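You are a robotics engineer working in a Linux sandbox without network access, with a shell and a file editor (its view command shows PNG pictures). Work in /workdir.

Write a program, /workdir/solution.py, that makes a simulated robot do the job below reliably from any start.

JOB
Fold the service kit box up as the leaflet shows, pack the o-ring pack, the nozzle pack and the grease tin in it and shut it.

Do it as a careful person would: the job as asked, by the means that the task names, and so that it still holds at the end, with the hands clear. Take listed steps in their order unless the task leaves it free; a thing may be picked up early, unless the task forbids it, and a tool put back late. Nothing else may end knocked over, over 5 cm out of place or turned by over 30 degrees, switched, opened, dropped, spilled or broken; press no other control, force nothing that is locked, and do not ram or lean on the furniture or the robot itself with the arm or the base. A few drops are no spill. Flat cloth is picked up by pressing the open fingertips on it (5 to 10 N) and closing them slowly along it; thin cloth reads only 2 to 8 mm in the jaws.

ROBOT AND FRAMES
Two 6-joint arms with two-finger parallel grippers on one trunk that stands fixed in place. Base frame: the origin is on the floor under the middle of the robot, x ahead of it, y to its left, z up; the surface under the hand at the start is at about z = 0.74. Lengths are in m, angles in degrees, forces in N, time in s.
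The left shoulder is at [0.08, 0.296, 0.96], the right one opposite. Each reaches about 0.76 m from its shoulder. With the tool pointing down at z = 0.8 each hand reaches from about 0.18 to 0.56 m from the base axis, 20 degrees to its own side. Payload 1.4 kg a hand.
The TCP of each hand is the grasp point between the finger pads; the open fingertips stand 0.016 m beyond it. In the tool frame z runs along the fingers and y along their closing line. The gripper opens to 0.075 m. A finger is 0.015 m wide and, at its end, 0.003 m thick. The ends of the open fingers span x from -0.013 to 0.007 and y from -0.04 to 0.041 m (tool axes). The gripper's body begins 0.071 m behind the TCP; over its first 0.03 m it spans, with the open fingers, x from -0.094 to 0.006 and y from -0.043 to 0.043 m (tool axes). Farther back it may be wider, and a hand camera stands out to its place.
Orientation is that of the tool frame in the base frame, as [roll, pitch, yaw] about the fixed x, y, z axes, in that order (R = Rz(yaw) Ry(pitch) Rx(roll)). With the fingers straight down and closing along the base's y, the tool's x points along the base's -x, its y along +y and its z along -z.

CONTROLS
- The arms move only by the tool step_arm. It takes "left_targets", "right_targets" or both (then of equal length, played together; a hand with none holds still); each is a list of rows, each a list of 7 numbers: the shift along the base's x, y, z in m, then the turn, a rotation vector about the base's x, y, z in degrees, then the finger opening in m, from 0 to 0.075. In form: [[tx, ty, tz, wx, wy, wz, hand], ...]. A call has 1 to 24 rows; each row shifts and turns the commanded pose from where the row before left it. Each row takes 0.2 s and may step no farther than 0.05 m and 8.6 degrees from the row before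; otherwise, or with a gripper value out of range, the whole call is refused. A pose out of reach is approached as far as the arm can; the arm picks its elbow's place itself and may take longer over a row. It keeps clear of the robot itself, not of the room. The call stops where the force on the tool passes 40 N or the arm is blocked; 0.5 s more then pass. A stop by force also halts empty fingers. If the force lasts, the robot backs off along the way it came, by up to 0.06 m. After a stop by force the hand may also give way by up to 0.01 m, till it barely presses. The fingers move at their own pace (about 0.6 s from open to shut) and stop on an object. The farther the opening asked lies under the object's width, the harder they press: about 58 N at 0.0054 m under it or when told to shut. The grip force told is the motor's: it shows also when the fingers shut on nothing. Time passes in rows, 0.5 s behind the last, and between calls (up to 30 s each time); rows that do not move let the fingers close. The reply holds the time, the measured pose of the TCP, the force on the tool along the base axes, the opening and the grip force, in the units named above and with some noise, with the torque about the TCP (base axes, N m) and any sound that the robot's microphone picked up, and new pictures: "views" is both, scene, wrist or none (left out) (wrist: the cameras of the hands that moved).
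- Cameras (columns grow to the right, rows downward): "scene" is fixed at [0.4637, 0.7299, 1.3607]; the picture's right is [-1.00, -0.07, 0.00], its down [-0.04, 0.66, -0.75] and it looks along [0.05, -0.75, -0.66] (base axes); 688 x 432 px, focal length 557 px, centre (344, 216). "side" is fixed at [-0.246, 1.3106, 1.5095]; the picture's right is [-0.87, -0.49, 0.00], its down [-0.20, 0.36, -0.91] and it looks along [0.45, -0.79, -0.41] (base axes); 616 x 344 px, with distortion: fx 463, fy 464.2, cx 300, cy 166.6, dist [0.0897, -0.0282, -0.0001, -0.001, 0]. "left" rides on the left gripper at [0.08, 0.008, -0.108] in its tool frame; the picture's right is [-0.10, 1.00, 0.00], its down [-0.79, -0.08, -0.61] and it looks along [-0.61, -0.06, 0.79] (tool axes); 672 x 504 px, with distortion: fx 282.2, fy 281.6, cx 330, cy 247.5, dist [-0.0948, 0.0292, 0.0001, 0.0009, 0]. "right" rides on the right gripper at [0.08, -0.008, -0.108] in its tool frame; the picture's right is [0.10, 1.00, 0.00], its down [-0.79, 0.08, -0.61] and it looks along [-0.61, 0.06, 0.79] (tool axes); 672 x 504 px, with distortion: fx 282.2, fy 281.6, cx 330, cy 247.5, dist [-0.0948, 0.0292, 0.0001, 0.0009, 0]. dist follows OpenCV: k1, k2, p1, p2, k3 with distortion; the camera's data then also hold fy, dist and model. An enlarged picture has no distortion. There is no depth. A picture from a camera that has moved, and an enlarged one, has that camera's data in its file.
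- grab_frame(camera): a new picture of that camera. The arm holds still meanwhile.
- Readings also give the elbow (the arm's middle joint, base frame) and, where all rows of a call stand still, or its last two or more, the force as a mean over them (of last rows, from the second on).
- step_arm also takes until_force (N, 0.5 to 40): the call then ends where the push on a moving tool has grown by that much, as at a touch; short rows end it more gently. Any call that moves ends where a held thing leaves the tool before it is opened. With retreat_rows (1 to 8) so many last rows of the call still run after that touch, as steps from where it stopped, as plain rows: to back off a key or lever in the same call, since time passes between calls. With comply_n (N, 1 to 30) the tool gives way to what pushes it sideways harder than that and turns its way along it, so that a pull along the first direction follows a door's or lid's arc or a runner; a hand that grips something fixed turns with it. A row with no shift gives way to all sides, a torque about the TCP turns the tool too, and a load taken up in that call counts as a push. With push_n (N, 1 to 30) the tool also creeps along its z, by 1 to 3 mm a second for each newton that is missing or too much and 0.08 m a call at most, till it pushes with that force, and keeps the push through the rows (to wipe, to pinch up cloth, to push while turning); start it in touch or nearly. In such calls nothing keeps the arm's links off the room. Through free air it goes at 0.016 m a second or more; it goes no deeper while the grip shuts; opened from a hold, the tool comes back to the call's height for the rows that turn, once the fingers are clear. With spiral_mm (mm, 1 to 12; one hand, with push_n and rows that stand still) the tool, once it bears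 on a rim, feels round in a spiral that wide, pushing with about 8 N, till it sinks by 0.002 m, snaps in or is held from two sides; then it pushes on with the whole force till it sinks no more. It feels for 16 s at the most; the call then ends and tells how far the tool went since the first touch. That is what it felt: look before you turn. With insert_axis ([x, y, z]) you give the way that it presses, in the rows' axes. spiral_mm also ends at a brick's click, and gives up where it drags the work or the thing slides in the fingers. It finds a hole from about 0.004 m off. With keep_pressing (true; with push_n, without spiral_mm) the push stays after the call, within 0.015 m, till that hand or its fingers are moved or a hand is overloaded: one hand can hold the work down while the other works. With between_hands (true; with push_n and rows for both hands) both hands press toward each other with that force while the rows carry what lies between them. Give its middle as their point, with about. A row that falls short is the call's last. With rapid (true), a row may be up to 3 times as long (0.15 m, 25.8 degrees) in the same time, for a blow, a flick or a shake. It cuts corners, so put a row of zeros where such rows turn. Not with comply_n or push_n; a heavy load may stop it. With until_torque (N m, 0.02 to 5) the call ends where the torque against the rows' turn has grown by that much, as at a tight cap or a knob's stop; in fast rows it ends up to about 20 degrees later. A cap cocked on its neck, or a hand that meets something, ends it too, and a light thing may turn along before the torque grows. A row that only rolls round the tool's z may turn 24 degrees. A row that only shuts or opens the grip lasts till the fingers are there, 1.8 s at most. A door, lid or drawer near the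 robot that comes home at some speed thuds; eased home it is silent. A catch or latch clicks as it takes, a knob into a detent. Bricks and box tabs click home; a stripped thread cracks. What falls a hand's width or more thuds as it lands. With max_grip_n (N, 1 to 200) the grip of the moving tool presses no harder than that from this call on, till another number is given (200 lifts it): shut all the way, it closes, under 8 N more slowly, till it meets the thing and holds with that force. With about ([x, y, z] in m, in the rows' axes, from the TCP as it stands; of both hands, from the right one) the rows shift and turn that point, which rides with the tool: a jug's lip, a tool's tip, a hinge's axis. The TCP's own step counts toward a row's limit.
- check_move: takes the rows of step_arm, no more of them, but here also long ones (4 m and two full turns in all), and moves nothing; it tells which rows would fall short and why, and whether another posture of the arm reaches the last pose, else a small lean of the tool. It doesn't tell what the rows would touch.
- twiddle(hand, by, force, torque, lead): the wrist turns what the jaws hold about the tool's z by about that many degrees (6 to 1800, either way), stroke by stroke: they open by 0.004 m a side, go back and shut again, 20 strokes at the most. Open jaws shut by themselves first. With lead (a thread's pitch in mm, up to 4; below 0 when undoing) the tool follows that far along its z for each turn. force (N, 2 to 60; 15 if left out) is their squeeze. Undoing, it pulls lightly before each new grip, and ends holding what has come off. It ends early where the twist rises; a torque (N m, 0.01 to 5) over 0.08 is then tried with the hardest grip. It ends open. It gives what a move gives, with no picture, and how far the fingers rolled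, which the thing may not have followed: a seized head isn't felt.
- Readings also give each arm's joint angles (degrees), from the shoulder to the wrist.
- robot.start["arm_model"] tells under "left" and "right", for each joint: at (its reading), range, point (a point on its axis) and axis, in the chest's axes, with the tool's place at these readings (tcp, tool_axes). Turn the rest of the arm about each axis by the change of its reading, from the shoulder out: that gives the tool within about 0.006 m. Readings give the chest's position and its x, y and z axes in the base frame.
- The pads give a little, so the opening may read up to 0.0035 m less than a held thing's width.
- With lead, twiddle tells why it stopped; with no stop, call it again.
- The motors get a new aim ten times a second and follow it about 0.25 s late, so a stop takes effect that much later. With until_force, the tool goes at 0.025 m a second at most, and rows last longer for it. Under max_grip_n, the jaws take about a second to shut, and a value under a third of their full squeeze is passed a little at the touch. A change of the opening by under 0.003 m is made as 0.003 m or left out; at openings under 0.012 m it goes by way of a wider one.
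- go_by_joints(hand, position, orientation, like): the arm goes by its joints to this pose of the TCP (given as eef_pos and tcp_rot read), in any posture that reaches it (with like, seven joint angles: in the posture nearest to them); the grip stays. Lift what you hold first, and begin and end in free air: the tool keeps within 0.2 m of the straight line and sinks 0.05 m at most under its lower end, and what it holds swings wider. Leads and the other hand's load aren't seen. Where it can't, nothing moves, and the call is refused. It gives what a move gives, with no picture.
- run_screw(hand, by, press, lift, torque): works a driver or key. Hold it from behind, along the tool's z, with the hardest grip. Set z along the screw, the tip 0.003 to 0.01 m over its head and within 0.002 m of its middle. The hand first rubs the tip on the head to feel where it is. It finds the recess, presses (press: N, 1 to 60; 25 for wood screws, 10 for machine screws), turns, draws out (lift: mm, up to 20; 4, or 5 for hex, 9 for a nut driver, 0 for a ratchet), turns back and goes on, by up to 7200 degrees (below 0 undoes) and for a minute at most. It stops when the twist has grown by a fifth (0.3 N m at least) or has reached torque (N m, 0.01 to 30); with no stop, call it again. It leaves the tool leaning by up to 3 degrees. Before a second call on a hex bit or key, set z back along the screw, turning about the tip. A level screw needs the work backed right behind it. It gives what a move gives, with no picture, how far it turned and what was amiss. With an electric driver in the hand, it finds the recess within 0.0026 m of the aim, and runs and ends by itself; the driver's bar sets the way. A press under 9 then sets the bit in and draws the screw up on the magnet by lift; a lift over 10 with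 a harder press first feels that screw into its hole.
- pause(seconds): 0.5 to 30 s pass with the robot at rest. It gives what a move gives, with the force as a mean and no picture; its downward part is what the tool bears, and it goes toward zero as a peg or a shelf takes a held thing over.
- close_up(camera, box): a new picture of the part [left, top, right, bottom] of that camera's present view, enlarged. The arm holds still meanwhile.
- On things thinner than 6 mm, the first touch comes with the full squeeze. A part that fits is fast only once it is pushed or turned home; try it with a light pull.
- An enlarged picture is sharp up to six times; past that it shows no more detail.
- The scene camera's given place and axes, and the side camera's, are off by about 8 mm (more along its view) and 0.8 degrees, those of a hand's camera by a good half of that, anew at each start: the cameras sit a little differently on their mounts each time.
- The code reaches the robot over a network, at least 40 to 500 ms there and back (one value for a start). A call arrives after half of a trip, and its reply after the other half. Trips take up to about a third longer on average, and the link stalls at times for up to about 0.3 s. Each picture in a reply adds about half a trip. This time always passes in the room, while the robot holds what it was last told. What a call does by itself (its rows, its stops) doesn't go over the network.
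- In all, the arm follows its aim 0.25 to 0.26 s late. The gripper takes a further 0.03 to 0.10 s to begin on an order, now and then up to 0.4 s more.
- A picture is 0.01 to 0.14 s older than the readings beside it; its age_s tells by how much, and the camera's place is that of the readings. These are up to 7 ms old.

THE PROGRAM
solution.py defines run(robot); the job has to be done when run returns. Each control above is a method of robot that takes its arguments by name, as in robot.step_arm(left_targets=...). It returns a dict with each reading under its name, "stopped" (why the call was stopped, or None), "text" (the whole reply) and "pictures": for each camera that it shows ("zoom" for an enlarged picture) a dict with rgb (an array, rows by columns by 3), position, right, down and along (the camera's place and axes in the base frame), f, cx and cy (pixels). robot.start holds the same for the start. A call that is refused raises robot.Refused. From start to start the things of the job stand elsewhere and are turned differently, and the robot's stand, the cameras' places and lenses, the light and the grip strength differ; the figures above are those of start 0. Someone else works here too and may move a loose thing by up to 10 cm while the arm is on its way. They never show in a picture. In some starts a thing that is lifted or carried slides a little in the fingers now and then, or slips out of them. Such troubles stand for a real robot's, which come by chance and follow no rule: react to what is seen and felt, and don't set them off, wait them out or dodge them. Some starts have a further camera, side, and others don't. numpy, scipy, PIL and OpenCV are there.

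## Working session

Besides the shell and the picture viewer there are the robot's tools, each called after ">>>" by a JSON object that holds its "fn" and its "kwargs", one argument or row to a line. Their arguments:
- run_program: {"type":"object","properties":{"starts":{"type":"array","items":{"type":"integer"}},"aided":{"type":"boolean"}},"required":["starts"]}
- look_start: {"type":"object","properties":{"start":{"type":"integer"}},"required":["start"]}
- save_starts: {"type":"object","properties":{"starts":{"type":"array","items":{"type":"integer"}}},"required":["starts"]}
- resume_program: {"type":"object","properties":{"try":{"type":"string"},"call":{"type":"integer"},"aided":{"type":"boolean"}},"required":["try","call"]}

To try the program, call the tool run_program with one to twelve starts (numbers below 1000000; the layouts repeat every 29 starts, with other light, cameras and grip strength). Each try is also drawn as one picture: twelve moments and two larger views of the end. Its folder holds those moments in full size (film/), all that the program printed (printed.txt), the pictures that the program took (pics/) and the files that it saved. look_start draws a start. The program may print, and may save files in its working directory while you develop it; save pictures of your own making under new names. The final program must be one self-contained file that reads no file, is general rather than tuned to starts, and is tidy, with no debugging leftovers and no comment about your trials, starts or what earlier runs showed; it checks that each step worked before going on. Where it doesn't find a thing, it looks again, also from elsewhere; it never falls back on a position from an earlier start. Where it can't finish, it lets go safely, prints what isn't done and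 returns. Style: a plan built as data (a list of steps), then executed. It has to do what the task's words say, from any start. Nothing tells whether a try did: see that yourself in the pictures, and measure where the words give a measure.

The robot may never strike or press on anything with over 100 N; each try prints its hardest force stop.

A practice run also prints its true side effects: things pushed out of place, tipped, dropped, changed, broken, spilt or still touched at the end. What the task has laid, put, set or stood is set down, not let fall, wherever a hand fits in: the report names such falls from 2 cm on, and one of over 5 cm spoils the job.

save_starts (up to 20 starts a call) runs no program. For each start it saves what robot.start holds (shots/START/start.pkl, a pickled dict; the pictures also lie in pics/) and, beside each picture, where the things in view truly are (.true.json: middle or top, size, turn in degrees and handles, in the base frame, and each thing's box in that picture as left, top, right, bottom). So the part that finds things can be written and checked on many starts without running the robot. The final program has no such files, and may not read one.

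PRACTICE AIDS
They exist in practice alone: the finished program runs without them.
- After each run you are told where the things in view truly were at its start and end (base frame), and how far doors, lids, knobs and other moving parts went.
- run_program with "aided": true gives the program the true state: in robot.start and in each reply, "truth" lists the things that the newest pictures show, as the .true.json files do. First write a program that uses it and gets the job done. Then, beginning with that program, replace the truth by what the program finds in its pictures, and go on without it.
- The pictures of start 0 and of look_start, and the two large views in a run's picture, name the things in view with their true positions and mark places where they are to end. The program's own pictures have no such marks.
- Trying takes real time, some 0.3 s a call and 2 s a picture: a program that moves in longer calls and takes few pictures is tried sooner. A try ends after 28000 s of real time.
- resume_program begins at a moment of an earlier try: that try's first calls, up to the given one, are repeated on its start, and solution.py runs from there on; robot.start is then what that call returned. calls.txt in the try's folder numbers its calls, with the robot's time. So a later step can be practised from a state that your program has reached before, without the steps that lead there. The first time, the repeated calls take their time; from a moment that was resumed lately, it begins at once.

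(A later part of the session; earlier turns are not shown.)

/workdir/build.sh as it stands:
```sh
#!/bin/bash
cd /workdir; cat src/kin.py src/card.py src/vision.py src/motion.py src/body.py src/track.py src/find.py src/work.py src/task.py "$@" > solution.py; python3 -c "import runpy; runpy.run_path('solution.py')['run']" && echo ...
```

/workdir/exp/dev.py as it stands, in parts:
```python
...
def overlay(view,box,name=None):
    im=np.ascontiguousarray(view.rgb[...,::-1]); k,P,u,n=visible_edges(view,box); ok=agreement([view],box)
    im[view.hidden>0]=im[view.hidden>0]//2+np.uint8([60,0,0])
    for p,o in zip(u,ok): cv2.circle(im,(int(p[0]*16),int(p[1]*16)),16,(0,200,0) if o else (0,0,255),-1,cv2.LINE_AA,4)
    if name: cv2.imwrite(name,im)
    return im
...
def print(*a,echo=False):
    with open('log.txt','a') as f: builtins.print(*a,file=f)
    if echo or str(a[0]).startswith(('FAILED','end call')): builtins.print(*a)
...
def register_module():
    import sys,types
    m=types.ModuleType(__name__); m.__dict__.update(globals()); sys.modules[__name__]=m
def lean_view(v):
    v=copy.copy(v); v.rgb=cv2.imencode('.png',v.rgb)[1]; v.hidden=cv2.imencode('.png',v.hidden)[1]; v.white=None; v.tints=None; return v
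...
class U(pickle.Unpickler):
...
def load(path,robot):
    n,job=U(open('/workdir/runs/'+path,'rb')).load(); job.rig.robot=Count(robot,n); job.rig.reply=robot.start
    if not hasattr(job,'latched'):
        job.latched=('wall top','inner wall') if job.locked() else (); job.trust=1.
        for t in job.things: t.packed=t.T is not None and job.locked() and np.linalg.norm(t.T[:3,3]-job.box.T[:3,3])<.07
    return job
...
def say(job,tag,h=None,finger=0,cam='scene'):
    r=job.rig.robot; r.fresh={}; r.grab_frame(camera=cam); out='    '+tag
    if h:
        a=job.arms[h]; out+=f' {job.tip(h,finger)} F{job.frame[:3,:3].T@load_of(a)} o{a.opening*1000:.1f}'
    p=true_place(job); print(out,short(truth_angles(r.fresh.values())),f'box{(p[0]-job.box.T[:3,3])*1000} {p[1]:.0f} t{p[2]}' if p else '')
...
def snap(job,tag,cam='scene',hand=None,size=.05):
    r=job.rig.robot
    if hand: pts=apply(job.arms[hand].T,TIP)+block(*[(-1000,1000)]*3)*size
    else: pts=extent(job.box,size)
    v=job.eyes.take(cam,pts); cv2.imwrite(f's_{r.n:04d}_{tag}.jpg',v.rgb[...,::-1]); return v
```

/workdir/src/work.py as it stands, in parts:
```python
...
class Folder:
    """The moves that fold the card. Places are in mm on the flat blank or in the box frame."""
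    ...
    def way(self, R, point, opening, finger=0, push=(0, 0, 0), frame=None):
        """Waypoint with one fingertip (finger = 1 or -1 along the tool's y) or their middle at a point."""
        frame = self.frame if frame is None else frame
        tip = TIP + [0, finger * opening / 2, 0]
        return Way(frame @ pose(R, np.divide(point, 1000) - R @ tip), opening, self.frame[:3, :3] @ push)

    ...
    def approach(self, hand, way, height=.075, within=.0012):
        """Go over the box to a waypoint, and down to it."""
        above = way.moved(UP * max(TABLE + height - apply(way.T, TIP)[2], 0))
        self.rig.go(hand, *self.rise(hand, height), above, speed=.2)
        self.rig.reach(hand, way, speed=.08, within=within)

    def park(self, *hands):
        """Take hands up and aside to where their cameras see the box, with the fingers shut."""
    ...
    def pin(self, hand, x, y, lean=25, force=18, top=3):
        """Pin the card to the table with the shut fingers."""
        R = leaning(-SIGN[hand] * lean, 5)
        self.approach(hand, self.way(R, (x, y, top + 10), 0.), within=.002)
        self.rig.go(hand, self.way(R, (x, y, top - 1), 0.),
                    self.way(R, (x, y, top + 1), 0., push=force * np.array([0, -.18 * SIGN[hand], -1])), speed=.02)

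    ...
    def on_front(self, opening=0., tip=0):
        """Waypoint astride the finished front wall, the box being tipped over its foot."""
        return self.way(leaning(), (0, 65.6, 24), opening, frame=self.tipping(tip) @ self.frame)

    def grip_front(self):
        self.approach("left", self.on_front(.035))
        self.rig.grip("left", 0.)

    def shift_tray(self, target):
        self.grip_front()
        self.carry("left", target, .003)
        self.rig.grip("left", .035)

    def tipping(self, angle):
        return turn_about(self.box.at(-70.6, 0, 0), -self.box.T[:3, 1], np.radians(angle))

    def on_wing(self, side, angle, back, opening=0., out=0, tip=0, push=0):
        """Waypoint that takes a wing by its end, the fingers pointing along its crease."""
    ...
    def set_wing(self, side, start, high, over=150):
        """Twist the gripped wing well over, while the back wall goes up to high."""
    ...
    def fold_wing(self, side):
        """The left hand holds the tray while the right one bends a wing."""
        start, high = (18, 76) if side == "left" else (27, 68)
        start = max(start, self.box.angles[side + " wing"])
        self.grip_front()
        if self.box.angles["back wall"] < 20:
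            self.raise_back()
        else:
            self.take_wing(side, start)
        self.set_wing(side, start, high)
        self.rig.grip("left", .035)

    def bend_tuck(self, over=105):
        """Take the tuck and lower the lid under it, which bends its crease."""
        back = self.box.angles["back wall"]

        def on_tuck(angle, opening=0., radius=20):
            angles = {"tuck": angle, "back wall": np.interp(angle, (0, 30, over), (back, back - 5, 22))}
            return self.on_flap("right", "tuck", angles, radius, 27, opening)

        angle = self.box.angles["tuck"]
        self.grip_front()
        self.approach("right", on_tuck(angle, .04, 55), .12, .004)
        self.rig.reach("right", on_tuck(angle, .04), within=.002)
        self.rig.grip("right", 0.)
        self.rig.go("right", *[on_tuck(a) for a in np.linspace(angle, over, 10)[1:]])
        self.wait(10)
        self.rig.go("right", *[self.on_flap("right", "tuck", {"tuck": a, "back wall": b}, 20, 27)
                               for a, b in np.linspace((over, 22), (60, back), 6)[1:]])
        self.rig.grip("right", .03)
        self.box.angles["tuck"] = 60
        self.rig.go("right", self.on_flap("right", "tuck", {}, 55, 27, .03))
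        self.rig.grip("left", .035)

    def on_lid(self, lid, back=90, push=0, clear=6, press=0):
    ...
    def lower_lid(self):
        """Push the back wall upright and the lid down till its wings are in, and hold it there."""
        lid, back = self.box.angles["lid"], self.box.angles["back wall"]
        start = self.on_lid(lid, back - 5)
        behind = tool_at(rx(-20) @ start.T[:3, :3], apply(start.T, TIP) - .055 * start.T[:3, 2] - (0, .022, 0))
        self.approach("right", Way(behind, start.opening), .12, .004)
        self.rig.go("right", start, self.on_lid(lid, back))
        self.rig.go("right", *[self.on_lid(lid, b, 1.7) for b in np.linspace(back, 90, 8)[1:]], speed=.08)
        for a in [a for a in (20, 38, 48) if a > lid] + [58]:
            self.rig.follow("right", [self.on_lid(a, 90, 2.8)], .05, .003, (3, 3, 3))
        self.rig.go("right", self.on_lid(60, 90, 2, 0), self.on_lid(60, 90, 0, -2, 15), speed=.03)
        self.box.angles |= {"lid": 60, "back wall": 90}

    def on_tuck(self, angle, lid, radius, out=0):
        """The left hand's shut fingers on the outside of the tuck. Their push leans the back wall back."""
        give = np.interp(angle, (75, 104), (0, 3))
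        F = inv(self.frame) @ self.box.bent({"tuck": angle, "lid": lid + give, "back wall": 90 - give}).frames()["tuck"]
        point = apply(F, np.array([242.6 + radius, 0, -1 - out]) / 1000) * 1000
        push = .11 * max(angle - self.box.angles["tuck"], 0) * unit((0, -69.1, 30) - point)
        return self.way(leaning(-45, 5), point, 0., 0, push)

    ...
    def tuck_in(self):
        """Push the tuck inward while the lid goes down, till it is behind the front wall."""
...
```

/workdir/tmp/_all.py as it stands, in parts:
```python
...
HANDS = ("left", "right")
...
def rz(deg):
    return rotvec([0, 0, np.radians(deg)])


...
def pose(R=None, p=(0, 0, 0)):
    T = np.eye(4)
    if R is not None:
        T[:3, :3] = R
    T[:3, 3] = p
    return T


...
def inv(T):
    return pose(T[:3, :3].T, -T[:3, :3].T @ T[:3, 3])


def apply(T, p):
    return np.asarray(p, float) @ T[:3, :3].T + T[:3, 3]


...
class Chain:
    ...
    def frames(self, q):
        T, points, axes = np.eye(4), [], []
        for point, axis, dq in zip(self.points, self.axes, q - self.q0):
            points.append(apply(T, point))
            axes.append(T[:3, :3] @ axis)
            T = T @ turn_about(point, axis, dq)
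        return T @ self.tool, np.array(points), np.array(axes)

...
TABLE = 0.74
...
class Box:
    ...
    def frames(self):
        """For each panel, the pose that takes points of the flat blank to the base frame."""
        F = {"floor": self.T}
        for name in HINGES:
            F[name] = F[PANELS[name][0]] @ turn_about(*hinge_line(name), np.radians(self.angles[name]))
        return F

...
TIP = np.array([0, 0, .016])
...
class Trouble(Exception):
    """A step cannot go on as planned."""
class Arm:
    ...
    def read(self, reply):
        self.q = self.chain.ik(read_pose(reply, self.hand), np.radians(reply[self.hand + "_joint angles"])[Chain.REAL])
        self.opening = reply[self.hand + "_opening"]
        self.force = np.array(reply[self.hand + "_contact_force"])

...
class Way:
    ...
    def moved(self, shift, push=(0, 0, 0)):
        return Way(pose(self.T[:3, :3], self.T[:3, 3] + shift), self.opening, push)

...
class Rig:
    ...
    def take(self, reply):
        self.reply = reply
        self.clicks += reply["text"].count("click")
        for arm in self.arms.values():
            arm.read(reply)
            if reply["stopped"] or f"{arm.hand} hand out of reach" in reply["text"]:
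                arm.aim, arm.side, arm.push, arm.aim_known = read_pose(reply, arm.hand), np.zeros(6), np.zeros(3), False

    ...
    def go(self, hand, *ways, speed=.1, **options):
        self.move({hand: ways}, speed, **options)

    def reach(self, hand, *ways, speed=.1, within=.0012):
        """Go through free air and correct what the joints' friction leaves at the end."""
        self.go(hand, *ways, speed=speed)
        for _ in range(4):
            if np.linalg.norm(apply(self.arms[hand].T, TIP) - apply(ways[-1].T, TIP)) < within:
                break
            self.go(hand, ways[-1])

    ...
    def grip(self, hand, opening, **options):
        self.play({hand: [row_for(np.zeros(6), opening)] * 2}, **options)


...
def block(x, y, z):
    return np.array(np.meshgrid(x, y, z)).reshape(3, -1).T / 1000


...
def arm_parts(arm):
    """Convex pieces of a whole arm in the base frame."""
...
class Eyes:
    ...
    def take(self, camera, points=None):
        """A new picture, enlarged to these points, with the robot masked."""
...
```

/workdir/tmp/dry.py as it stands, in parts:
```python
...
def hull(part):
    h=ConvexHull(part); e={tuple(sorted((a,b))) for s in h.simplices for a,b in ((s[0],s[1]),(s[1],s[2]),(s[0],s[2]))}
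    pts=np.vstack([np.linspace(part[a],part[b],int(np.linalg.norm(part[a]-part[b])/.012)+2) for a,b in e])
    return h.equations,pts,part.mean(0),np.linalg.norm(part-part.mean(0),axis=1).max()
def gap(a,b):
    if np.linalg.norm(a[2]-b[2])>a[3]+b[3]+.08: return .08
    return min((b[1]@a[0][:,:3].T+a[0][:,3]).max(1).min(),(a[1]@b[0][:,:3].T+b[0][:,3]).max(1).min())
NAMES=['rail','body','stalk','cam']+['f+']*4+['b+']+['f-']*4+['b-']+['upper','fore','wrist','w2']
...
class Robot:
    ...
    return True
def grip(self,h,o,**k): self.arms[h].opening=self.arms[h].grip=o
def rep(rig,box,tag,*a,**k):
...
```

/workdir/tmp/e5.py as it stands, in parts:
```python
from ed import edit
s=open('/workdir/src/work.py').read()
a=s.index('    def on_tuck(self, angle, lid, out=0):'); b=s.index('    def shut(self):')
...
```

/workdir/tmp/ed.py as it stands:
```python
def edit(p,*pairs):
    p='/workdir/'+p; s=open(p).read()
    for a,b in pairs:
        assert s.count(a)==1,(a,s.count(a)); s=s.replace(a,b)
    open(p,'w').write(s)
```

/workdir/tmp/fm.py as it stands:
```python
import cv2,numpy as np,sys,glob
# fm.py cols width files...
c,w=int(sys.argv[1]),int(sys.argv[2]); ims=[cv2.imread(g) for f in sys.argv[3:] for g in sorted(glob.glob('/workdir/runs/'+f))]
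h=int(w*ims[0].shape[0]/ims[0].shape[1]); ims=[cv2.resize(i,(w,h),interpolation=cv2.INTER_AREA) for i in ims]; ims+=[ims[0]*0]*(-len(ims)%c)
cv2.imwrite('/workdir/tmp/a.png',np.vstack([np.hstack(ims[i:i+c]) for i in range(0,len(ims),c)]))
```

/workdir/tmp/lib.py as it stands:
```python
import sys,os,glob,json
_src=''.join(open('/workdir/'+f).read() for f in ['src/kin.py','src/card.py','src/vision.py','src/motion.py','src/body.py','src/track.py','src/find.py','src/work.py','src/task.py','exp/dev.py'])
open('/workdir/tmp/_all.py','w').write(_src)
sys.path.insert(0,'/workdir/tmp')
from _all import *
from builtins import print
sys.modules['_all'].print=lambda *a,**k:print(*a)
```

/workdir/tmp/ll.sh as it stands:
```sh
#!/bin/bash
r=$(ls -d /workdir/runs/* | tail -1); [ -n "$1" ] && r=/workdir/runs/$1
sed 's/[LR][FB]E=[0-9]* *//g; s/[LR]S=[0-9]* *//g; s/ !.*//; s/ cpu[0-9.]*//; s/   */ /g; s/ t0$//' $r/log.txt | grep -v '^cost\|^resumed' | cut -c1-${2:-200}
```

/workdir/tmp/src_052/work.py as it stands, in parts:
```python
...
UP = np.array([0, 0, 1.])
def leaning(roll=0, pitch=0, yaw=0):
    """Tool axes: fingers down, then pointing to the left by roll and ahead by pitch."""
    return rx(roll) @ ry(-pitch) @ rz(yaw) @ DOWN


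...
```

```bash
cd /workdir; cat > exp/x7.py <<'E'
UNTIL=18
def take_wing(self, side, angle, tip=0):
    back, now = self.box.angles["back wall"], self.box.angles[side + " wing"]
    lag = apply(self.on_wing(side, now, back, tip=tip).T, TIP) - apply(self.on_wing(side, angle, back, tip=tip).T, TIP)
    def show(tag):
        a=self.arms['right']; F=self.box.frames()[side+' wing']
        print('   ',tag,apply(inv(F)@a.T,TIP)*1000,np.degrees(a.q)); say(self,tag,'right'); v=self.eyes.take('right'); overlay(v,self.box,f's_{self.rig.robot.n:04d}_{tag}.jpg'); snap(self,tag,'scene','right',.07)
        register_module(); pickle.dump((lean_view(v),self.box,a.T),open(f'v_{tag}.pkl','wb'))
    say(self,'gripped','left')
    self.approach("right", self.on_wing(side, angle + 14, back, .04, 42, tip).moved(lag), .12, .004); show('near')
    self.rig.reach("right", self.on_wing(side, angle, back, .04, 0, tip).moved(lag), within=.002); show('at')
    self.rig.grip("right", 0.); show('shut')
    raise SystemExit
Folder.take_wing=take_wing
_run=run
def run(robot):
    try: _run(robot)
    except SystemExit: pass
E
./build.sh exp/dev.py exp/x7.py
```

```text
built
```

>>> {"fn": "resume_program", "kwargs": {
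  "try": "068_start10",
  "call": 552,
  "aided": true
}}

```text
start 10: the program ran to its end; ended at 1157 s after 44 calls; force stops 0; side effects: kit mailer front is still touched; kit mailer inner is still touched; picture: runs/077_start10/film.png
truly, at the start (base frame, m): service kit box middle [0.311, 0.046, 0.741], turned -85.0 degrees; o-ring pack middle [0.32, 0.302, 0.749], turned 101.0 degrees; service kit box inside top [0.313, 0.046, 0.743], turned -85.0 degrees; nozzle pack middle [0.584, -0.092, 0.749], turned -125.0 degrees; grease tin middle [0.448, -0.156, 0.749], turned -160.0 degrees; adjusting knob middle [0.405, -0.47, 0.853], turned -90.0 degrees; service kit box left back ear middle [0.392, 0.163, 0.741], turned to 0.0 degrees (shut 90.0, open 0.0); service kit box left side middle [0.301, 0.155, 0.741], turned to 0.0 degrees (shut 90.0, open 0.0); service kit box left lid wing middle [0.483, 0.161, 0.741], turned to 0.0 degrees (shut 90.0, open 0.0); service kit box left front ear middle [0.207, 0.146, 0.741], turned to -0.0 degrees (shut 90.0, open 0.0); service kit box back wall middle [0.403, 0.054, 0.741], turned to -0.0 degrees (shut 90.0, open 0.0); scrap dish middle [0.285, -0.62, 0.752], turned -90.0 degrees; service kit box lid middle [0.489, 0.062, 0.741], turned to -0.0 degrees (shut 90.0, open 0.0); new piston middle [0.445, -0.605, 0.79], turned -90.0 degrees; service kit box front wall middle [0.22, 0.037, 0.741], turned to -0.0 degrees (shut 90.0, open 0.0); service kit box wall top middle [0.194, 0.035, 0.741], turned to -0.0 degrees (shut 90.0, open 0.0)
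truly, at the end (base frame, m): service kit box middle [0.402, 0.136, 0.746], turned -180.0 degrees; o-ring pack middle [0.518, 0.237, 0.749], turned 177.0 degrees; service kit box inside top [0.402, 0.134, 0.747], turned -180.0 degrees; nozzle pack middle [0.49, -0.297, 0.749], turned 178.0 degrees; grease tin middle [0.396, -0.324, 0.749], turned -161.0 degrees; service kit box wall top middle [0.401, 0.203, 0.789], turned to 86.4 degrees (shut 90.0, open 0.0); service kit box inner wall middle [0.401, 0.199, 0.767], turned to 94.2 degrees (shut 90.0, open 0.0); service kit box front wall middle [0.401, 0.206, 0.767], turned to 89.5 degrees (shut 90.0, open 0.0); service kit box right lid wing middle [0.303, -0.026, 0.809], turned to 0.8 degrees (shut 90.0, open 0.0); service kit box left front ear middle [0.46, 0.203, 0.768], turned to 89.6 degrees (shut 90.0, open 0.0); service kit box right front ear middle [0.343, 0.202, 0.767], turned to 89.6 degrees (shut 90.0, open 0.0); service kit box left side middle [0.489, 0.137, 0.769], turned to 89.0 degrees (shut 90.0, open 0.0); service kit box right side middle [0.315, 0.136, 0.767], turned to 89.0 degrees (shut 90.0, open 0.0); service kit box lid flap middle [0.402, -0.092, 0.853], turned to -1.3 degrees (shut 90.0, open 0.0); service kit box lid middle [0.402, -0.024, 0.808], turned to 0.3 degrees (shut 90.0, open 0.0); service kit box left back ear middle [0.464, 0.07, 0.771], turned to 87.8 degrees (shut 90.0, open 0.0)
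truly, parts that move: service kit box left back ear turns from 90 (shut) to 0 (open) degrees: 0 at the start, -6.8 to 151.9 on the way, 87.8 at the end; service kit box left side turns from 90 (shut) to 0 (open) degrees: 0 at the start, -0.1 to 139.3 on the way, 89 at the end; service kit box left lid wing turns from 90 (shut) to 0 (open) degrees: 0 at the start, 0 to 147.8 on the way, 87.6 at the end; service kit box left front ear turns from 90 (shut) to 0 (open) degrees: -0 at the start, -6.7 to 157 on the way, 89.6 at the end; service kit box back wall turns from 90 (shut) to 0 (open) degrees: -0 at the start, -1.1 to 30 on the way, 29.5 at the end; service kit box lid turns from 90 (shut) to 0 (open) degrees: -0 at the start, -0.9 to 10.9 on the way, 0.3 at the end; service kit box front wall turns from 90 (shut) to 0 (open) degrees: -0 at the start, -0.2 to 90.7 on the way, 89.5 at the end; service kit box wall top turns from 90 (shut) to 0 (open) degrees: -0 at the start, -0 to 100.6 on the way, 86.4 at the end
resumed 068_start10/ck_17.pkl
```

```bash
cd /workdir/tmp; ./ll.sh; python3 fm.py 2 560 '077_start10/s_*.jpg'
```

```text
[17] fold the right wing call 552 real1
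 > bring the right wing within reach
 look569 t1127 trust0.91 box[399.6 145.8] -89.3 FW=90 WT=85 IW=93 BW=29 LW=87 || off[ -2.6 -11.8] -1.8 true:
 gripped [ 2.7 69.1 24.8] F[-0.5 -0.7 -0.7] o8.8 WT=86 IW=94 FW=90 BW=30 box[-2.6 -8.8 3. ] -2 t1
 near [ 251.3 -106.3 5.8] [ 25.2 -0.2 160.1 -14.5 49.2 -97.6]
 near [-106.2 -226.1 94.1] F[-0.4 -0.3 0.5] o40.1 WT=86 IW=94 FW=90 box[-0.6 -9.8 5. ] -2 t2
 at [ 208.2 -109.7 2.1] [ 33.9 15.5 163.4 -41.9 55. -100.8]
 at [-109.7 -190.2 70.1] F[ 0.1 -0.2 0.3] o40.1 WT=86 IW=94 FW=90 box[ 2.4 -9.8 5. ] -1 t1
 shut [ 208.2 -107.6 3.5] [ 33.8 15.6 163.2 -42.1 55. -100.8]
 shut [-107.6 -189.5 71.2] F[-0.5 -0.8 0.9] o0.0 WT=86 IW=94 FW=90 box[ 2.4 -9.8 6. ] -1 t1
```

View /workdir/tmp/a.png

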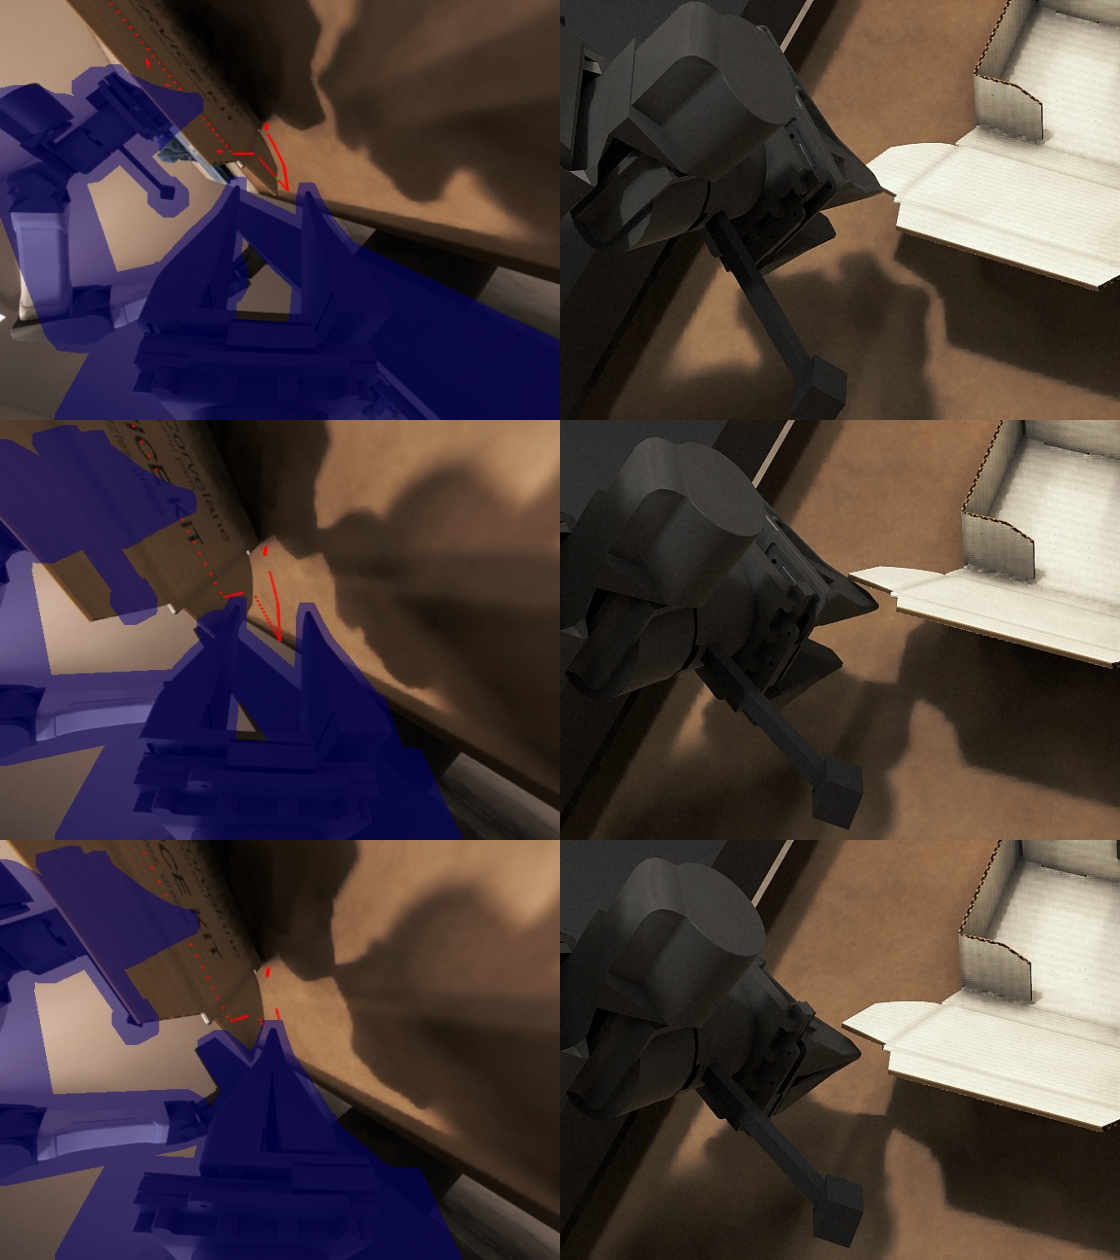

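```bash
cd /workdir/tmp; python3 - <<'E'
from ed import edit
edit('src/work.py',
('''        return self.way(leaning(), (0, 65.6, 24), opening, frame=self.tipping(tip) @ self.frame)
''','''        return self.way(leaning(), (0, 65.6, 24), opening, 0, -4 * UP * (tip < 0), self.tipping(tip) @ self.frame)
'''),
('''    def shift_tray(self, target):''','''    def steady_tray(self):
        """Grip the front wall and lean on it a little, so that the grip does not tip the lid up."""
        self.grip_front()
        self.rig.go("left", self.on_front(tip=-2), speed=.02)

    def release_tray(self):
        self.rig.go("left", self.on_front(), speed=.02)
        self.rig.grip("left", .035)

    def pinch(self, hand):
        self.rig.grip(hand, 0.)
        if self.arms[hand].opening < .0008:
            raise Trouble(f"the {hand} hand has missed the card")

    def shift_tray(self, target):'''),
('''self.on_wing(side, angle + 14, back, .04, 42, tip).moved(lag), .12, .004)
        self.rig.reach("right", self.on_wing(side, angle, back, .04, 0, tip).moved(lag), within=.002)
        self.rig.grip("right", 0.)
''','''self.on_wing(side, angle + 14, back, .065, 42, tip).moved(lag), .12, .004)
        self.rig.reach("right", self.on_wing(side, angle, back, .065, 0, tip).moved(lag), within=.002)
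        self.pinch("right")
'''),
('''        self.grip_front()
        if self.box.angles["back wall"] < 20:''','''        self.steady_tray()
        if self.box.angles["back wall"] < 20:'''),
('''        self.set_wing(side, start, high)
        self.rig.grip("left", .035)
''','''        self.set_wing(side, start, high)
        self.release_tray()
'''),
('''        self.grip_front()
        self.approach("right", on_tuck(angle, .04, 55), .12, .004)
        self.rig.reach("right", on_tuck(angle, .04), within=.002)
        self.rig.grip("right", 0.)
''','''        self.steady_tray()
        self.approach("right", on_tuck(angle, .06, 55), .12, .004)
        self.rig.reach("right", on_tuck(angle, .06), within=.002)
        self.pinch("right")
'''),
('''{}, 55, 27, .03))
        self.rig.grip("left", .035)
''','''{}, 55, 27, .03))
        self.release_tray()
'''))
E
sed -i 's/^def grip(self,h,o,\*\*k): self.arms\[h\].opening=self.arms\[h\].grip=o/def grip(self,h,o,**k): self.arms[h].grip=o; self.arms[h].opening=max(o,.002)/' dry.py; ONLY=4,13,16,17,18,22 python3 dry2.py .375 2>&1 | cut -c1-250; grep -h "wait\|o[0-9]\.[0-9]" ../runs/076_start17/log.txt | cut -c1-100 | tail -1
```

```text
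4 lift the right side 60s arms=32(f-/f-) joint left=6(4) aims=27(rail/wrist)
5 lift the left side 63s 
7 stand the left side up 34s 
8 fold the left front ear in 42s 
9 fold the left back ear in 42s 
10 fold the right front ear in 42s 
11 fold the right back ear in 42s 
12 turn the front to the left 21s 
13 lift the front wall 52s arms=50(wrist/wrist)
14 bend the front wall's top 42s 
15 lock the front wall 67s 
16 raise the back wall and fold the left wing 36s arms=29(wrist/f-) aims=26(wrist/f-)
17 fold the right wing 34s arms=27(wrist/f+) board=8(rightb+) joint right=12(3) aims=27(wrist/f+)
18 fold the tuck 26s arms=36(body/wrist) aims=36(body/wrist)
22 shut the box 58s arms=35(f+/f+) table=12(rightrail) board=21(rightcam) joint right=9(4) aims=24(f+/f+) stand=8(right)
time 715.0000000000026
[[655.0, -66.0], [655.0, 66.0], [488.0, 211.0], [389.0, 226.0], [304.0, 209.0], [242.0, 159.0], [208.0, 108.0], [196.0, 78.0], [188.0, 15.0], [191.0, -17.0], [211.0, -81.0], [302.0, -266.0], [343.0, -285.0], [406.0, -283.0], [542.0, -201.0], [598.0, 
    wait [ -1.  113.1   7.4] F[ 0.4  0.1 -5. ] o2.3 IW=5 WT=106 FW=4 RFE=88 LFE=88 RS=82 LS=83 RBE=9
```

```bash
cd /workdir/tmp; cat d6.py; python3 - <<'E'
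import json,glob
for f in glob.glob('/workdir/shots/10/pics/*.true.json')[:4]:
    d=json.load(open(f)); d=d if isinstance(d,list) else d.get('things',d)
    for t in d:
        if 'kit' not in t['name'] and t['centre'][1]<-.4: print(f[-20:],{k:v for k,v in t.items() if k in('name','centre','size','box')})
E
```

```text
import dry
from dry import *
P=[]
def chk(rig):
    a=rig.arms['right']
    for n,p in zip(NAMES,arm_parts(a)):
        s=hull(p)[1]; s=s[(s[:,2]<.90)&(s[:,0]>.3)]
        if len(s): P.append((s[s[:,1].argmin()],n,TAG))
dry.check=chk; dry.SKIP=True
n,job=U(open('/workdir/runs/061_start3/ck_22.pkl','rb')).load(); job.rig.robot=Robot()
TAG='pin'; job.pin("left", 0, 66, 50, 15, 48); TAG='lower'; job.lower_lid(); TAG='tuck'; job.tuck_in(); TAG='park'; job.park(*HANDS)
for p,n,t in sorted(P,key=lambda p:p[0][1])[:40:3]: print(p*1000,n,t)
s/000_side.true.json {'name': 'adjusting knob', 'centre': [0.405, -0.47, 0.853], 'size': [0.051, 0.051, 0.086], 'box': [337, 223, 364, 275]}
s/000_side.true.json {'name': 'scrap dish', 'centre': [0.285, -0.62, 0.752], 'size': [0.14, 0.09, 0.025], 'box': [282, 323, 346, 345]}
s/000_side.true.json {'name': 'new piston', 'centre': [0.445, -0.605, 0.79], 'size': [0.015, 0.015, 0.095], 'box': [400, 286, 410, 331]}
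/000_scene.true.json {'name': 'adjusting knob', 'centre': [0.405, -0.47, 0.853], 'size': [0.051, 0.051, 0.086]}
/000_scene.true.json {'name': 'scrap dish', 'centre': [0.285, -0.62, 0.752], 'size': [0.14, 0.09, 0.025]}
/000_scene.true.json {'name': 'new piston', 'centre': [0.445, -0.605, 0.79], 'size': [0.015, 0.015, 0.095]}
/000_right.true.json {'name': 'adjusting knob', 'centre': [0.405, -0.47, 0.853], 'size': [0.051, 0.051, 0.086], 'box': [289, 227, 339, 312]}
/000_right.true.json {'name': 'scrap dish', 'centre': [0.285, -0.62, 0.752], 'size': [0.14, 0.09, 0.025], 'box': [108, 83, 255, 173]}
/000_right.true.json {'name': 'new piston', 'centre': [0.445, -0.605, 0.79], 'size': [0.015, 0.015, 0.095], 'box': [221, 236, 234, 253]}
s/000_left.true.json {'name': 'adjusting knob', 'centre': [0.405, -0.47, 0.853], 'size': [0.051, 0.051, 0.086]}
s/000_left.true.json {'name': 'scrap dish', 'centre': [0.285, -0.62, 0.752], 'size': [0.14, 0.09, 0.025]}
s/000_left.true.json {'name': 'new piston', 'centre': [0.445, -0.605, 0.79], 'size': [0.015, 0.015, 0.095]}
```

```bash
cd /workdir/tmp; cat > d6.py <<'E'
import dry
from dry import *
P=[]
K=hull(block((375,435),(-500,-440),(740,897))); B=hull(block((355,455),(-520,-420),(740,812)))
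def chk(rig):
    a=rig.arms['right']
    for n,p in zip(NAMES,arm_parts(a)):
        h=hull(p); P.append((round(1000*gap(h,K)),round(1000*gap(h,B)),n,TAG,(apply(a.T,TIP)*1000).round()))
dry.check=chk; dry.SKIP=True
n,job=U(open('/workdir/runs/068_start2/ck_22.pkl','rb')).load(); job.rig.robot=Robot(); job.box.T=pose(rz(-90),(.365,.015,TABLE)); job.box.angles['back wall']=28
TAG='pin'; job.pin("left", 0, 66, 50, 15, 48); TAG='lower'; job.lower_lid(); TAG='tuck'; job.tuck_in(); TAG='park'; job.park(*HANDS)
for k in (0,1):
    for p in sorted(P,key=lambda p:p[k])[:3]: print(p)
E
python3 d6.py
```

```text
(-7, 41, 'wrist', 'lower', array([ 347., -222.,  782.]))
(-4, 54, 'wrist', 'lower', array([ 341., -239.,  785.]))
(2, 67, 'wrist', 'lower', array([ 341., -239.,  800.]))
(48, 23, 'body', 'lower', array([ 365., -169.,  773.]))
(25, 23, 'wrist', 'lower', array([ 365., -169.,  773.]))
(50, 25, 'body', 'lower', array([ 365., -165.,  783.]))
```

```bash
cd /workdir/tmp; sed -i 's/tool_at(rx(-20) @ start/tool_at(rx(-35) @ start/' ../src/work.py; python3 d6.py; ONLY=22 python3 dry2.py .375 2>&1 | grep '^22'; cd ..; cat > exp/x7.py <<'E'
UNTIL=None
_pinch=Folder.pinch
def pinch(s,h):
    say(s,'at',h); snap(s,'at','scene',h,.07)
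    try: _pinch(s,h)
    finally: say(s,'pinched',h)
Folder.pinch=pinch
_st=Folder.steady_tray
def st(s):
    _st(s); say(s,'steady','left')
Folder.steady_tray=st
E
./build.sh exp/dev.py exp/x7.py
```

```text
(15, 38, 'wrist', 'lower', array([ 357., -193.,  777.]))
(23, 85, 'wrist', 'lower', array([ 345., -228.,  783.]))
(30, 100, 'wrist', 'lower', array([ 341., -239.,  785.]))
(50, 25, 'body', 'lower', array([ 365., -165.,  783.]))
(41, 27, 'body', 'lower', array([ 357., -193.,  777.]))
(52, 28, 'body', 'lower', array([ 365., -160.,  790.]))
22 shut the box 58s arms=35(f+/f+) table=21(rightrail) joint right=9(4) aims=24(f+/f+)
built
```

>>> {"fn": "resume_program", "kwargs": {
  "try": "068_start10",
  "call": 552,
  "aided": true
}}

```text
start 10: the program ran to its end; ended at 1556 s after 284 calls; force stops 0; side effects: none; picture: runs/078_start10/film.png
truly, at the start (base frame, m): service kit box middle [0.311, 0.046, 0.741], turned -85.0 degrees; o-ring pack middle [0.32, 0.302, 0.749], turned 101.0 degrees; service kit box inside top [0.313, 0.046, 0.743], turned -85.0 degrees; nozzle pack middle [0.584, -0.092, 0.749], turned -125.0 degrees; grease tin middle [0.448, -0.156, 0.749], turned -160.0 degrees; adjusting knob middle [0.405, -0.47, 0.853], turned -90.0 degrees; service kit box left back ear middle [0.392, 0.163, 0.741], turned to 0.0 degrees (shut 90.0, open 0.0); service kit box left side middle [0.301, 0.155, 0.741], turned to 0.0 degrees (shut 90.0, open 0.0); service kit box left lid wing middle [0.483, 0.161, 0.741], turned to 0.0 degrees (shut 90.0, open 0.0); service kit box left front ear middle [0.207, 0.146, 0.741], turned to -0.0 degrees (shut 90.0, open 0.0); service kit box back wall middle [0.403, 0.054,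 0.741], turned to -0.0 degrees (shut 90.0, open 0.0); scrap dish middle [0.285, -0.62, 0.752], turned -90.0 degrees; service kit box lid middle [0.489, 0.062, 0.741], turned to -0.0 degrees (shut 90.0, open 0.0); new piston middle [0.445, -0.605, 0.79], turned -90.0 degrees; service kit box front wall middle [0.22, 0.037, 0.741], turned to -0.0 degrees (shut 90.0, open 0.0); service kit box wall top middle [0.194, 0.035, 0.741], turned to -0.0 degrees (shut 90.0, open 0.0)
truly, at the end (base frame, m): service kit box middle [0.367, 0.068, 0.741], turned 173.0 degrees; o-ring pack middle [0.4, 0.088, 0.752], turned 173.0 degrees; service kit box inside top [0.367, 0.067, 0.743], turned 173.0 degrees; nozzle pack middle [0.388, 0.036, 0.752], turned 173.0 degrees; grease tin middle [0.32, 0.073, 0.752], turned -166.0 degrees; service kit box wall top middle [0.375, 0.134, 0.787], turned to 88.1 degrees (shut 90.0, open 0.0); service kit box front wall middle [0.375, 0.137, 0.764], turned to 89.3 degrees (shut 90.0, open 0.0); service kit box inner wall middle [0.374, 0.13, 0.765], turned to 91.0 degrees (shut 90.0, open 0.0); service kit box lid flap middle [0.36, 0.008, 0.911], turned to 49.5 degrees (shut 90.0, open 0.0); service kit box right side middle [0.281, 0.079, 0.764], turned to 89.1 degrees (shut 90.0, open 0.0); service kit box right lid wing middle [0.277, 0.009, 0.839], turned to 88.3 degrees (shut 90.0, open 0.0); adjusting knob middle [0.405, -0.47, 0.853], turned -90.0 degrees; service kit box lid middle [0.357, -0.018, 0.839], turned to 49.9 degrees (shut 90.0, open 0.0); service kit box right back ear middle [0.298, 0.01, 0.764], turned to 88.7 degrees (shut 90.0, open 0.0); service kit box left lid wing middle [0.441, -0.011, 0.839], turned to 87.5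 degrees (shut 90.0, open 0.0); service kit box left side middle [0.453, 0.058, 0.764], turned to 89.1 degrees (shut 90.0, open 0.0)
truly, parts that move: service kit box left back ear turns from 90 (shut) to 0 (open) degrees: 0 at the start, 0 to 91.7 on the way, 90.9 at the end; service kit box left side turns from 90 (shut) to 0 (open) degrees: 0 at the start, 0 to 89.1 on the way, 89.1 at the end; service kit box left lid wing turns from 90 (shut) to 0 (open) degrees: 0 at the start, 0 to 87.6 on the way, 87.5 at the end; service kit box left front ear turns from 90 (shut) to 0 (open) degrees: -0 at the start, -0 to 89.6 on the way, 89.6 at the end; service kit box back wall turns from 90 (shut) to 0 (open) degrees: -0 at the start, -0 to 90.7 on the way, 89.9 at the end; service kit box lid turns from 90 (shut) to 0 (open) degrees: -0 at the start, -1.3 to 85.9 on the way, 49.9 at the end; service kit box front wall turns from 90 (shut) to 0 (open) degrees: -0 at the start, -0 to 90.7 on the way, 89.3 at the end; service kit box wall top turns from 90 (shut) to 0 (open) degrees: -0 at the start, -0 to 89.5 on the way, 88.1 at the end
resumed 077_start10/ck_17.pkl
FAILED shut the box cannot see the box
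```

```bash
cd /workdir/tmp; ./ll.sh; python3 fm.py 2 560 '078_start10/s_*.jpg'
```

```text
[17] fold the right wing call 552 real0
 > bring the right wing within reach
 look569 t1126 trust0.91 box[402. 143.8] -89.4 FW=90 WT=85 IW=93 BW=29 LW=87 || off[ -3. -10.8] -1.7 true:
 steady [ 0.7 68.7 22.4] F[-0.3 -0.8 -3.4] o8.8 WT=86 IW=94 FW=90 BW=29 LW=88 box[-1. -7.8 1. ] -2
 at [-111. -191.9 69.7] F[ 2. 2.8 -2.7] o64.9 WT=86 IW=94 FW=90 box[-1. -8.8 1. ] -2
 pinched [-108.1 -190. 75.3] F[ 3.2 4.9 -5.6] o2.0 WT=86 IW=94 FW=90 RW=26 box[-1. -7.8 1. ] -2
 look600 t1190 trust0.88 box[401.3 140.4] -89.5 FW=89 WT=85 IW=93 BW=30 LW=88 RW=88 || off[ -3.3 -11.4] -1.7 true:
[18] fold the tuck call 600 real125
 > bring the tuck within reach
 look617 t1215 trust0.88 box[382.6 115.1] -89.6 FW=89 WT=86 IW=93 BW=30 LW=88 RW=88 || off[ -4.6 -11.1] -2.1 true:
 steady [ 2.3 69.9 24.2] F[-0.7 -1. -4.9] o8.8 WT=89 IW=92 FW=90 BW=29 box[-3.6 -6.1 2. ] -2
 at [ 1.6 -238.3 95.9] F[-0.2 -0.2 0.1] o60.0 WT=89 IW=92 FW=90 RW=88 LW=88 box[-3.6 -6.1 1. ] -2
 pinched [ 0.1 -238.6 93.2] F[-0.4 -0.7 0.9] o2.0 WT=89 IW=92 FW=90 RW=88 LW=88 box[-3.6 -6.1 1. ] -2
 look649 t1267 trust0.86 box[378.9 114.1] -91.1 FW=89 WT=86 IW=93 BW=29 T=59 LW=88 RW=88 || off[ -3.9 -10.1] -1.8 true:
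[19] pack the o-ring pack call 649 real209
 > bring the box between the hands
 look666 t1292 trust0.87 box[362.1 30.1] -89.6 FW=89 WT=85 IW=93 BW=29 T=59 LW=87 RW=88 || off[ -6.1 -10.1] -1.6 true: WT=89
 o-ring pack m0.94 [521. 252. 740.] 0
 held o-r o43.9 at [ 0.7 -4.3 4. ] yaw-1 tilt0
 held o-r o43.9 at [-4.2 -2.3 5.2] yaw-2 tilt1
 o-ring pack m0.82 [392.9 60.4 742. ] 0
 look697 t1329 trust0.87 box[362.5 37.5] -88.8 FW=90 WT=85 IW=92 BW=29 T=59 LW=87 RW=88 || off[-6.5 -9.5] -1.7 true: WT=89
[20] pack the nozzle pack call 697 real265
 nozzle pack m0.85 [ 509. -283. 740.] 0
 held noz o35.7 at [-12.8 -3.9 4.9] yaw-2 tilt0
 held noz o35.7 at [-2.3 -1.6 5.6] yaw-2 tilt1
 nozzle pack m0.91 [389.1 9. 742. ] 2
 look726 t1368 trust0.84 box[363.1 37.8] -88.9 FW=89 WT=85 IW=93 BW=29 T=59 LW=88 RW=88 || off[-7.1 -9.8] -1.7 true: WT=89
[21] pack the grease tin call 726 real301
 grease tin m0.93 [ 415. -315. 740.] 0
 held gre o45.4 at [-9.9 0. 3.5] yaw19 tilt0
 held gre o45.4 at [0.9 0.5 4.6] yaw19 tilt1
 grease tin m0.85 [317.1 34.9 742. ] 0
 look745 t1397 trust0.85 box[362.1 37.6] -88.9 FW=89 WT=85 IW=93 BW=29 T=59 LW=87 RW=88 || off[-6.1 -9.6] -1.7 true: WT=89
[22] shut the box call 745 real330
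Trouble while trying to look: the pictures do not show the box clearly
Trouble while trying to look: the pictures do not show the box clearly
FAILED shut the box cannot see the box
```

View /workdir/tmp/a.png

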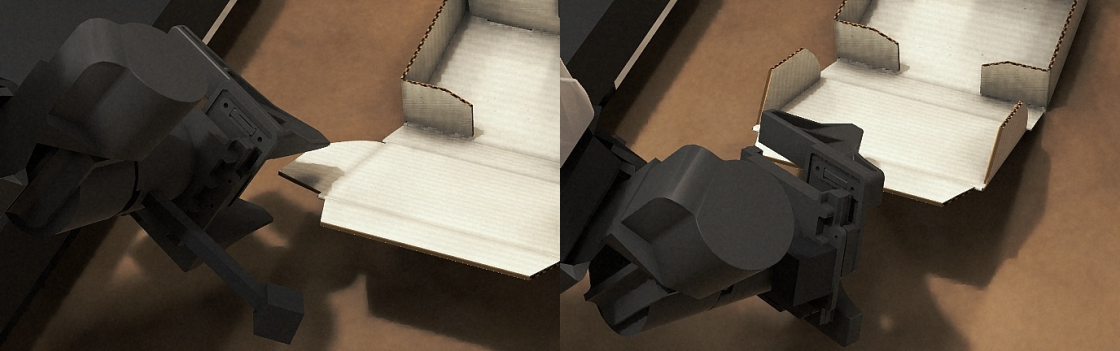

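```bash
cd /workdir/tmp; ls ../runs/078_start10/film; sed -n '746,$p' ../runs/078_start10/calls.txt | awk '{printf "%s %s %s; ",$1,$2,substr($4,1,2)}'; ls ../runs/078_start10/look_08*; python3 fm.py 2 560 '078_start10/film/0[89]*' '078_start10/film/1*'
```

```text
00_1103s.png
01_1138s.png
02_1150s.png
03_1152s.png
04_1215s.png
05_1227s.png
06_1240s.png
07_1306s.png
08_1376s.png
09_1450s.png
10_1534s.png
11_1556s.png
746 1400.3 st; 747 1401.6 st; 748 1402.6 st; 749 1403.7 st; 750 1404.8 st; 751 1405.8 st; 752 1408.3 st; 753 1410.7 st; 754 1412.8 st; 755 1415.3 st; 756 1418.5 st; 757 1420.0 st; 758 1421.3 st; 759 1422.3 st; 760 1424.2 st; 761 1425.2 st; 762 1426.3 st; 763 1427.6 st; 764 1428.8 st; 765 1429.9 st; 766 1431.2 st; 767 1432.2 st; 768 1433.3 st; 769 1435.5 st; 770 1438.8 st; 771 1440.7 st; 772 1442.1 st; 773 1443.4 st; 774 1444.8 st; 775 1446.3 st; 776 1447.8 st; 777 1449.6 st; 778 1451.5 st; 779 1453.4 st; 780 1455.7 st; 781 1456.9 st; 782 1458.2 st; 783 1459.3 st; 784 1461.3 st; 785 1462.4 st; 786 1463.5 st; 787 1464.5 st; 788 1466.4 st; 789 1467.5 st; 790 1468.6 st; 791 1469.6 st; 792 1470.9 st; 793 1472.2 st; 794 1473.5 st; 795 1474.7 st; 796 1476.2 st; 797 1477.6 st; 798 1479.7 st; 799 1482.0 st; 800 1485.6 st; 801 1485.8 cl; 802 1486.1 cl; 803 1486.3 cl; 804 1490.6 st; 805 1490.8 cl; 806 1491.1 cl; 807 1491.3 cl; 808 1499.9 st; 809 1501.7 st; 810 1501.9 cl; 811 1502.2 cl; 812 1502.4 cl; 813 1511.6 st; 814 1513.6 st; 815 1515.5 st; 816 1517.0 st; 817 1518.4 st; 818 1518.6 cl; 819 1518.9 cl; 820 1519.2 cl; 821 1523.8 st; 822 1523.9 cl; 823 1524.1 cl; 824 1524.4 cl; 825 1533.5 st; 826 1535.4 st; 827 1535.5 cl; 828 1535.8 cl; 829 1536.1 cl; 830 1545.8 st; 831 1547.9 st; 832 1549.7 st; 833 1551.3 st; 834 1553.2 st; 835 1554.6 st; 836 1556.1 st; ../runs/078_start10/look_0812.pkl
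../runs/078_start10/look_0829.pkl
```

View /workdir/tmp/a.png

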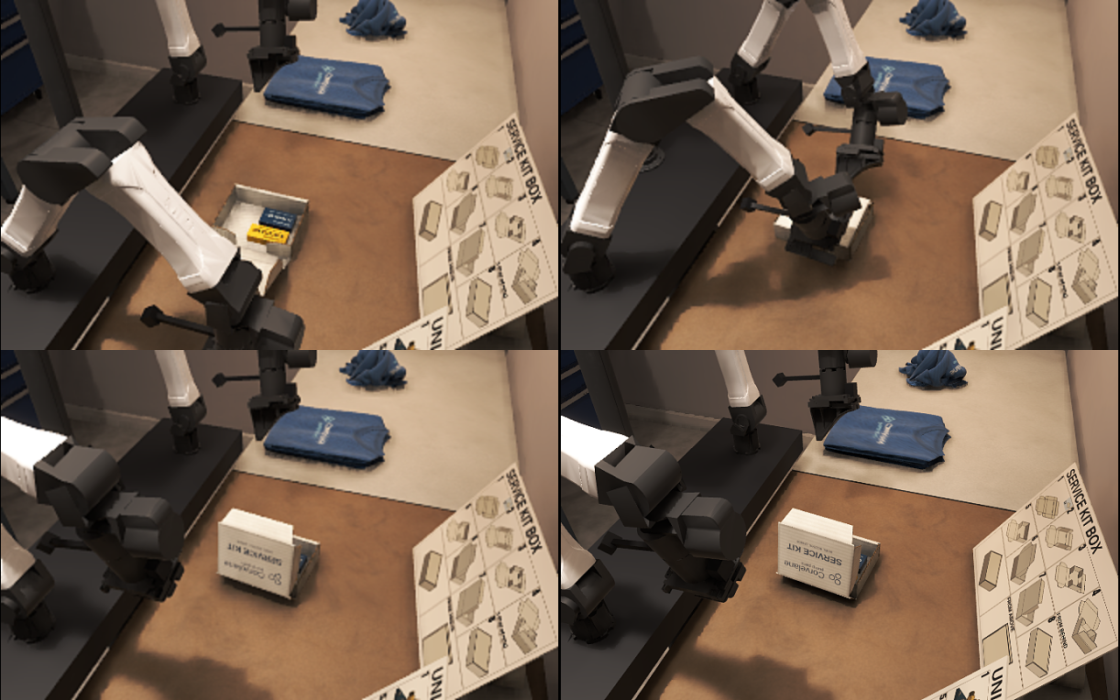

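```bash
cd /workdir/tmp; cat > jumps.py <<'E'
import sys,re,glob,pickle,numpy as np
from lib import *
for d in sorted(glob.glob('/workdir/runs/'+sys.argv[1]+'_start*')):
    last={}; out=[]
    steps=[(int(m[2]),m[1]) for m in re.finditer(r'^\[(\d+)\].* call (\d+)',open(d+'/log.txt').read(),re.M)]
    for f in sorted(glob.glob(d+'/look_*.pkl')):
        L,truth,_,_=U(open(f,'rb')).load(); n=int(f[-8:-4]); k=[s for c,s in steps if c<n][-1]
        for t in truth:
            if t['name'] in('service kit box','o-ring pack','nozzle pack','grease tin'):
                c=np.array(t['centre'][:2])*1000; name=t['name'][:3]
                if name in last and np.linalg.norm(c-last[name])>12 and not(name=='ser' and k in('2','12','16','17','18','19')) and not (name!='ser' and int(k)>=19 and np.linalg.norm(c-last['ser'])<75): out.append(f'[{k}]{n} {name}{(c-last[name]).round()}')
                last[name]=c
    print(d[-8:],' '.join(out))
E
python3 jumps.py 068
```

```text
8_start1 [3]68 o-r[44. 72.] [3]93 gre[150. -22.] [20]609 noz[-187.   48.] [20]609 gre[-12.  -7.] [20]635 ser[-4. 21.] [21]651 ser[  2. -27.] [22]731 ser[ 11. -23.] [22]742 ser[-10.  22.] [22]794 ser[  0. -21.] [22]810 ser[-1. 19.]
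_start10 [2]72 gre[ -52. -168.] [3]128 o-r[198. -65.] [3]154 noz[ 16. -42.]
_start11 [3]89 noz[  54. -104.] [3]106 gre[-144.  -16.] [3]133 gre[ -53. -132.]
_start12 [3]106 noz[184.  34.]
_start13 [3]100 gre[ 23. -18.] [15]495 ser[-127.  213.]
_start14 [3]83 o-r[65. 85.] [3]100 gre[160. -39.] [5]177 ser[ 3. 26.]
_start17 [3]143 o-r[ 92. -38.] [3]161 gre[107. -65.]
_start19 [2]68 noz[ 236. -166.] [3]115 o-r[256. -42.] [3]137 gre[ -18. -132.]
8_start2 [3]72 noz[  45. -102.] [3]90 gre[ 82. -63.]
8_start5 [3]67 o-r[228.  -4.] [3]95 noz[ 62. -51.] [3]117 gre[  65. -144.]
8_start7 [3]85 o-r[234. -21.] [3]107 gre[ 23. -88.]
8_start8 [3]94 gre[196. -71.]
```

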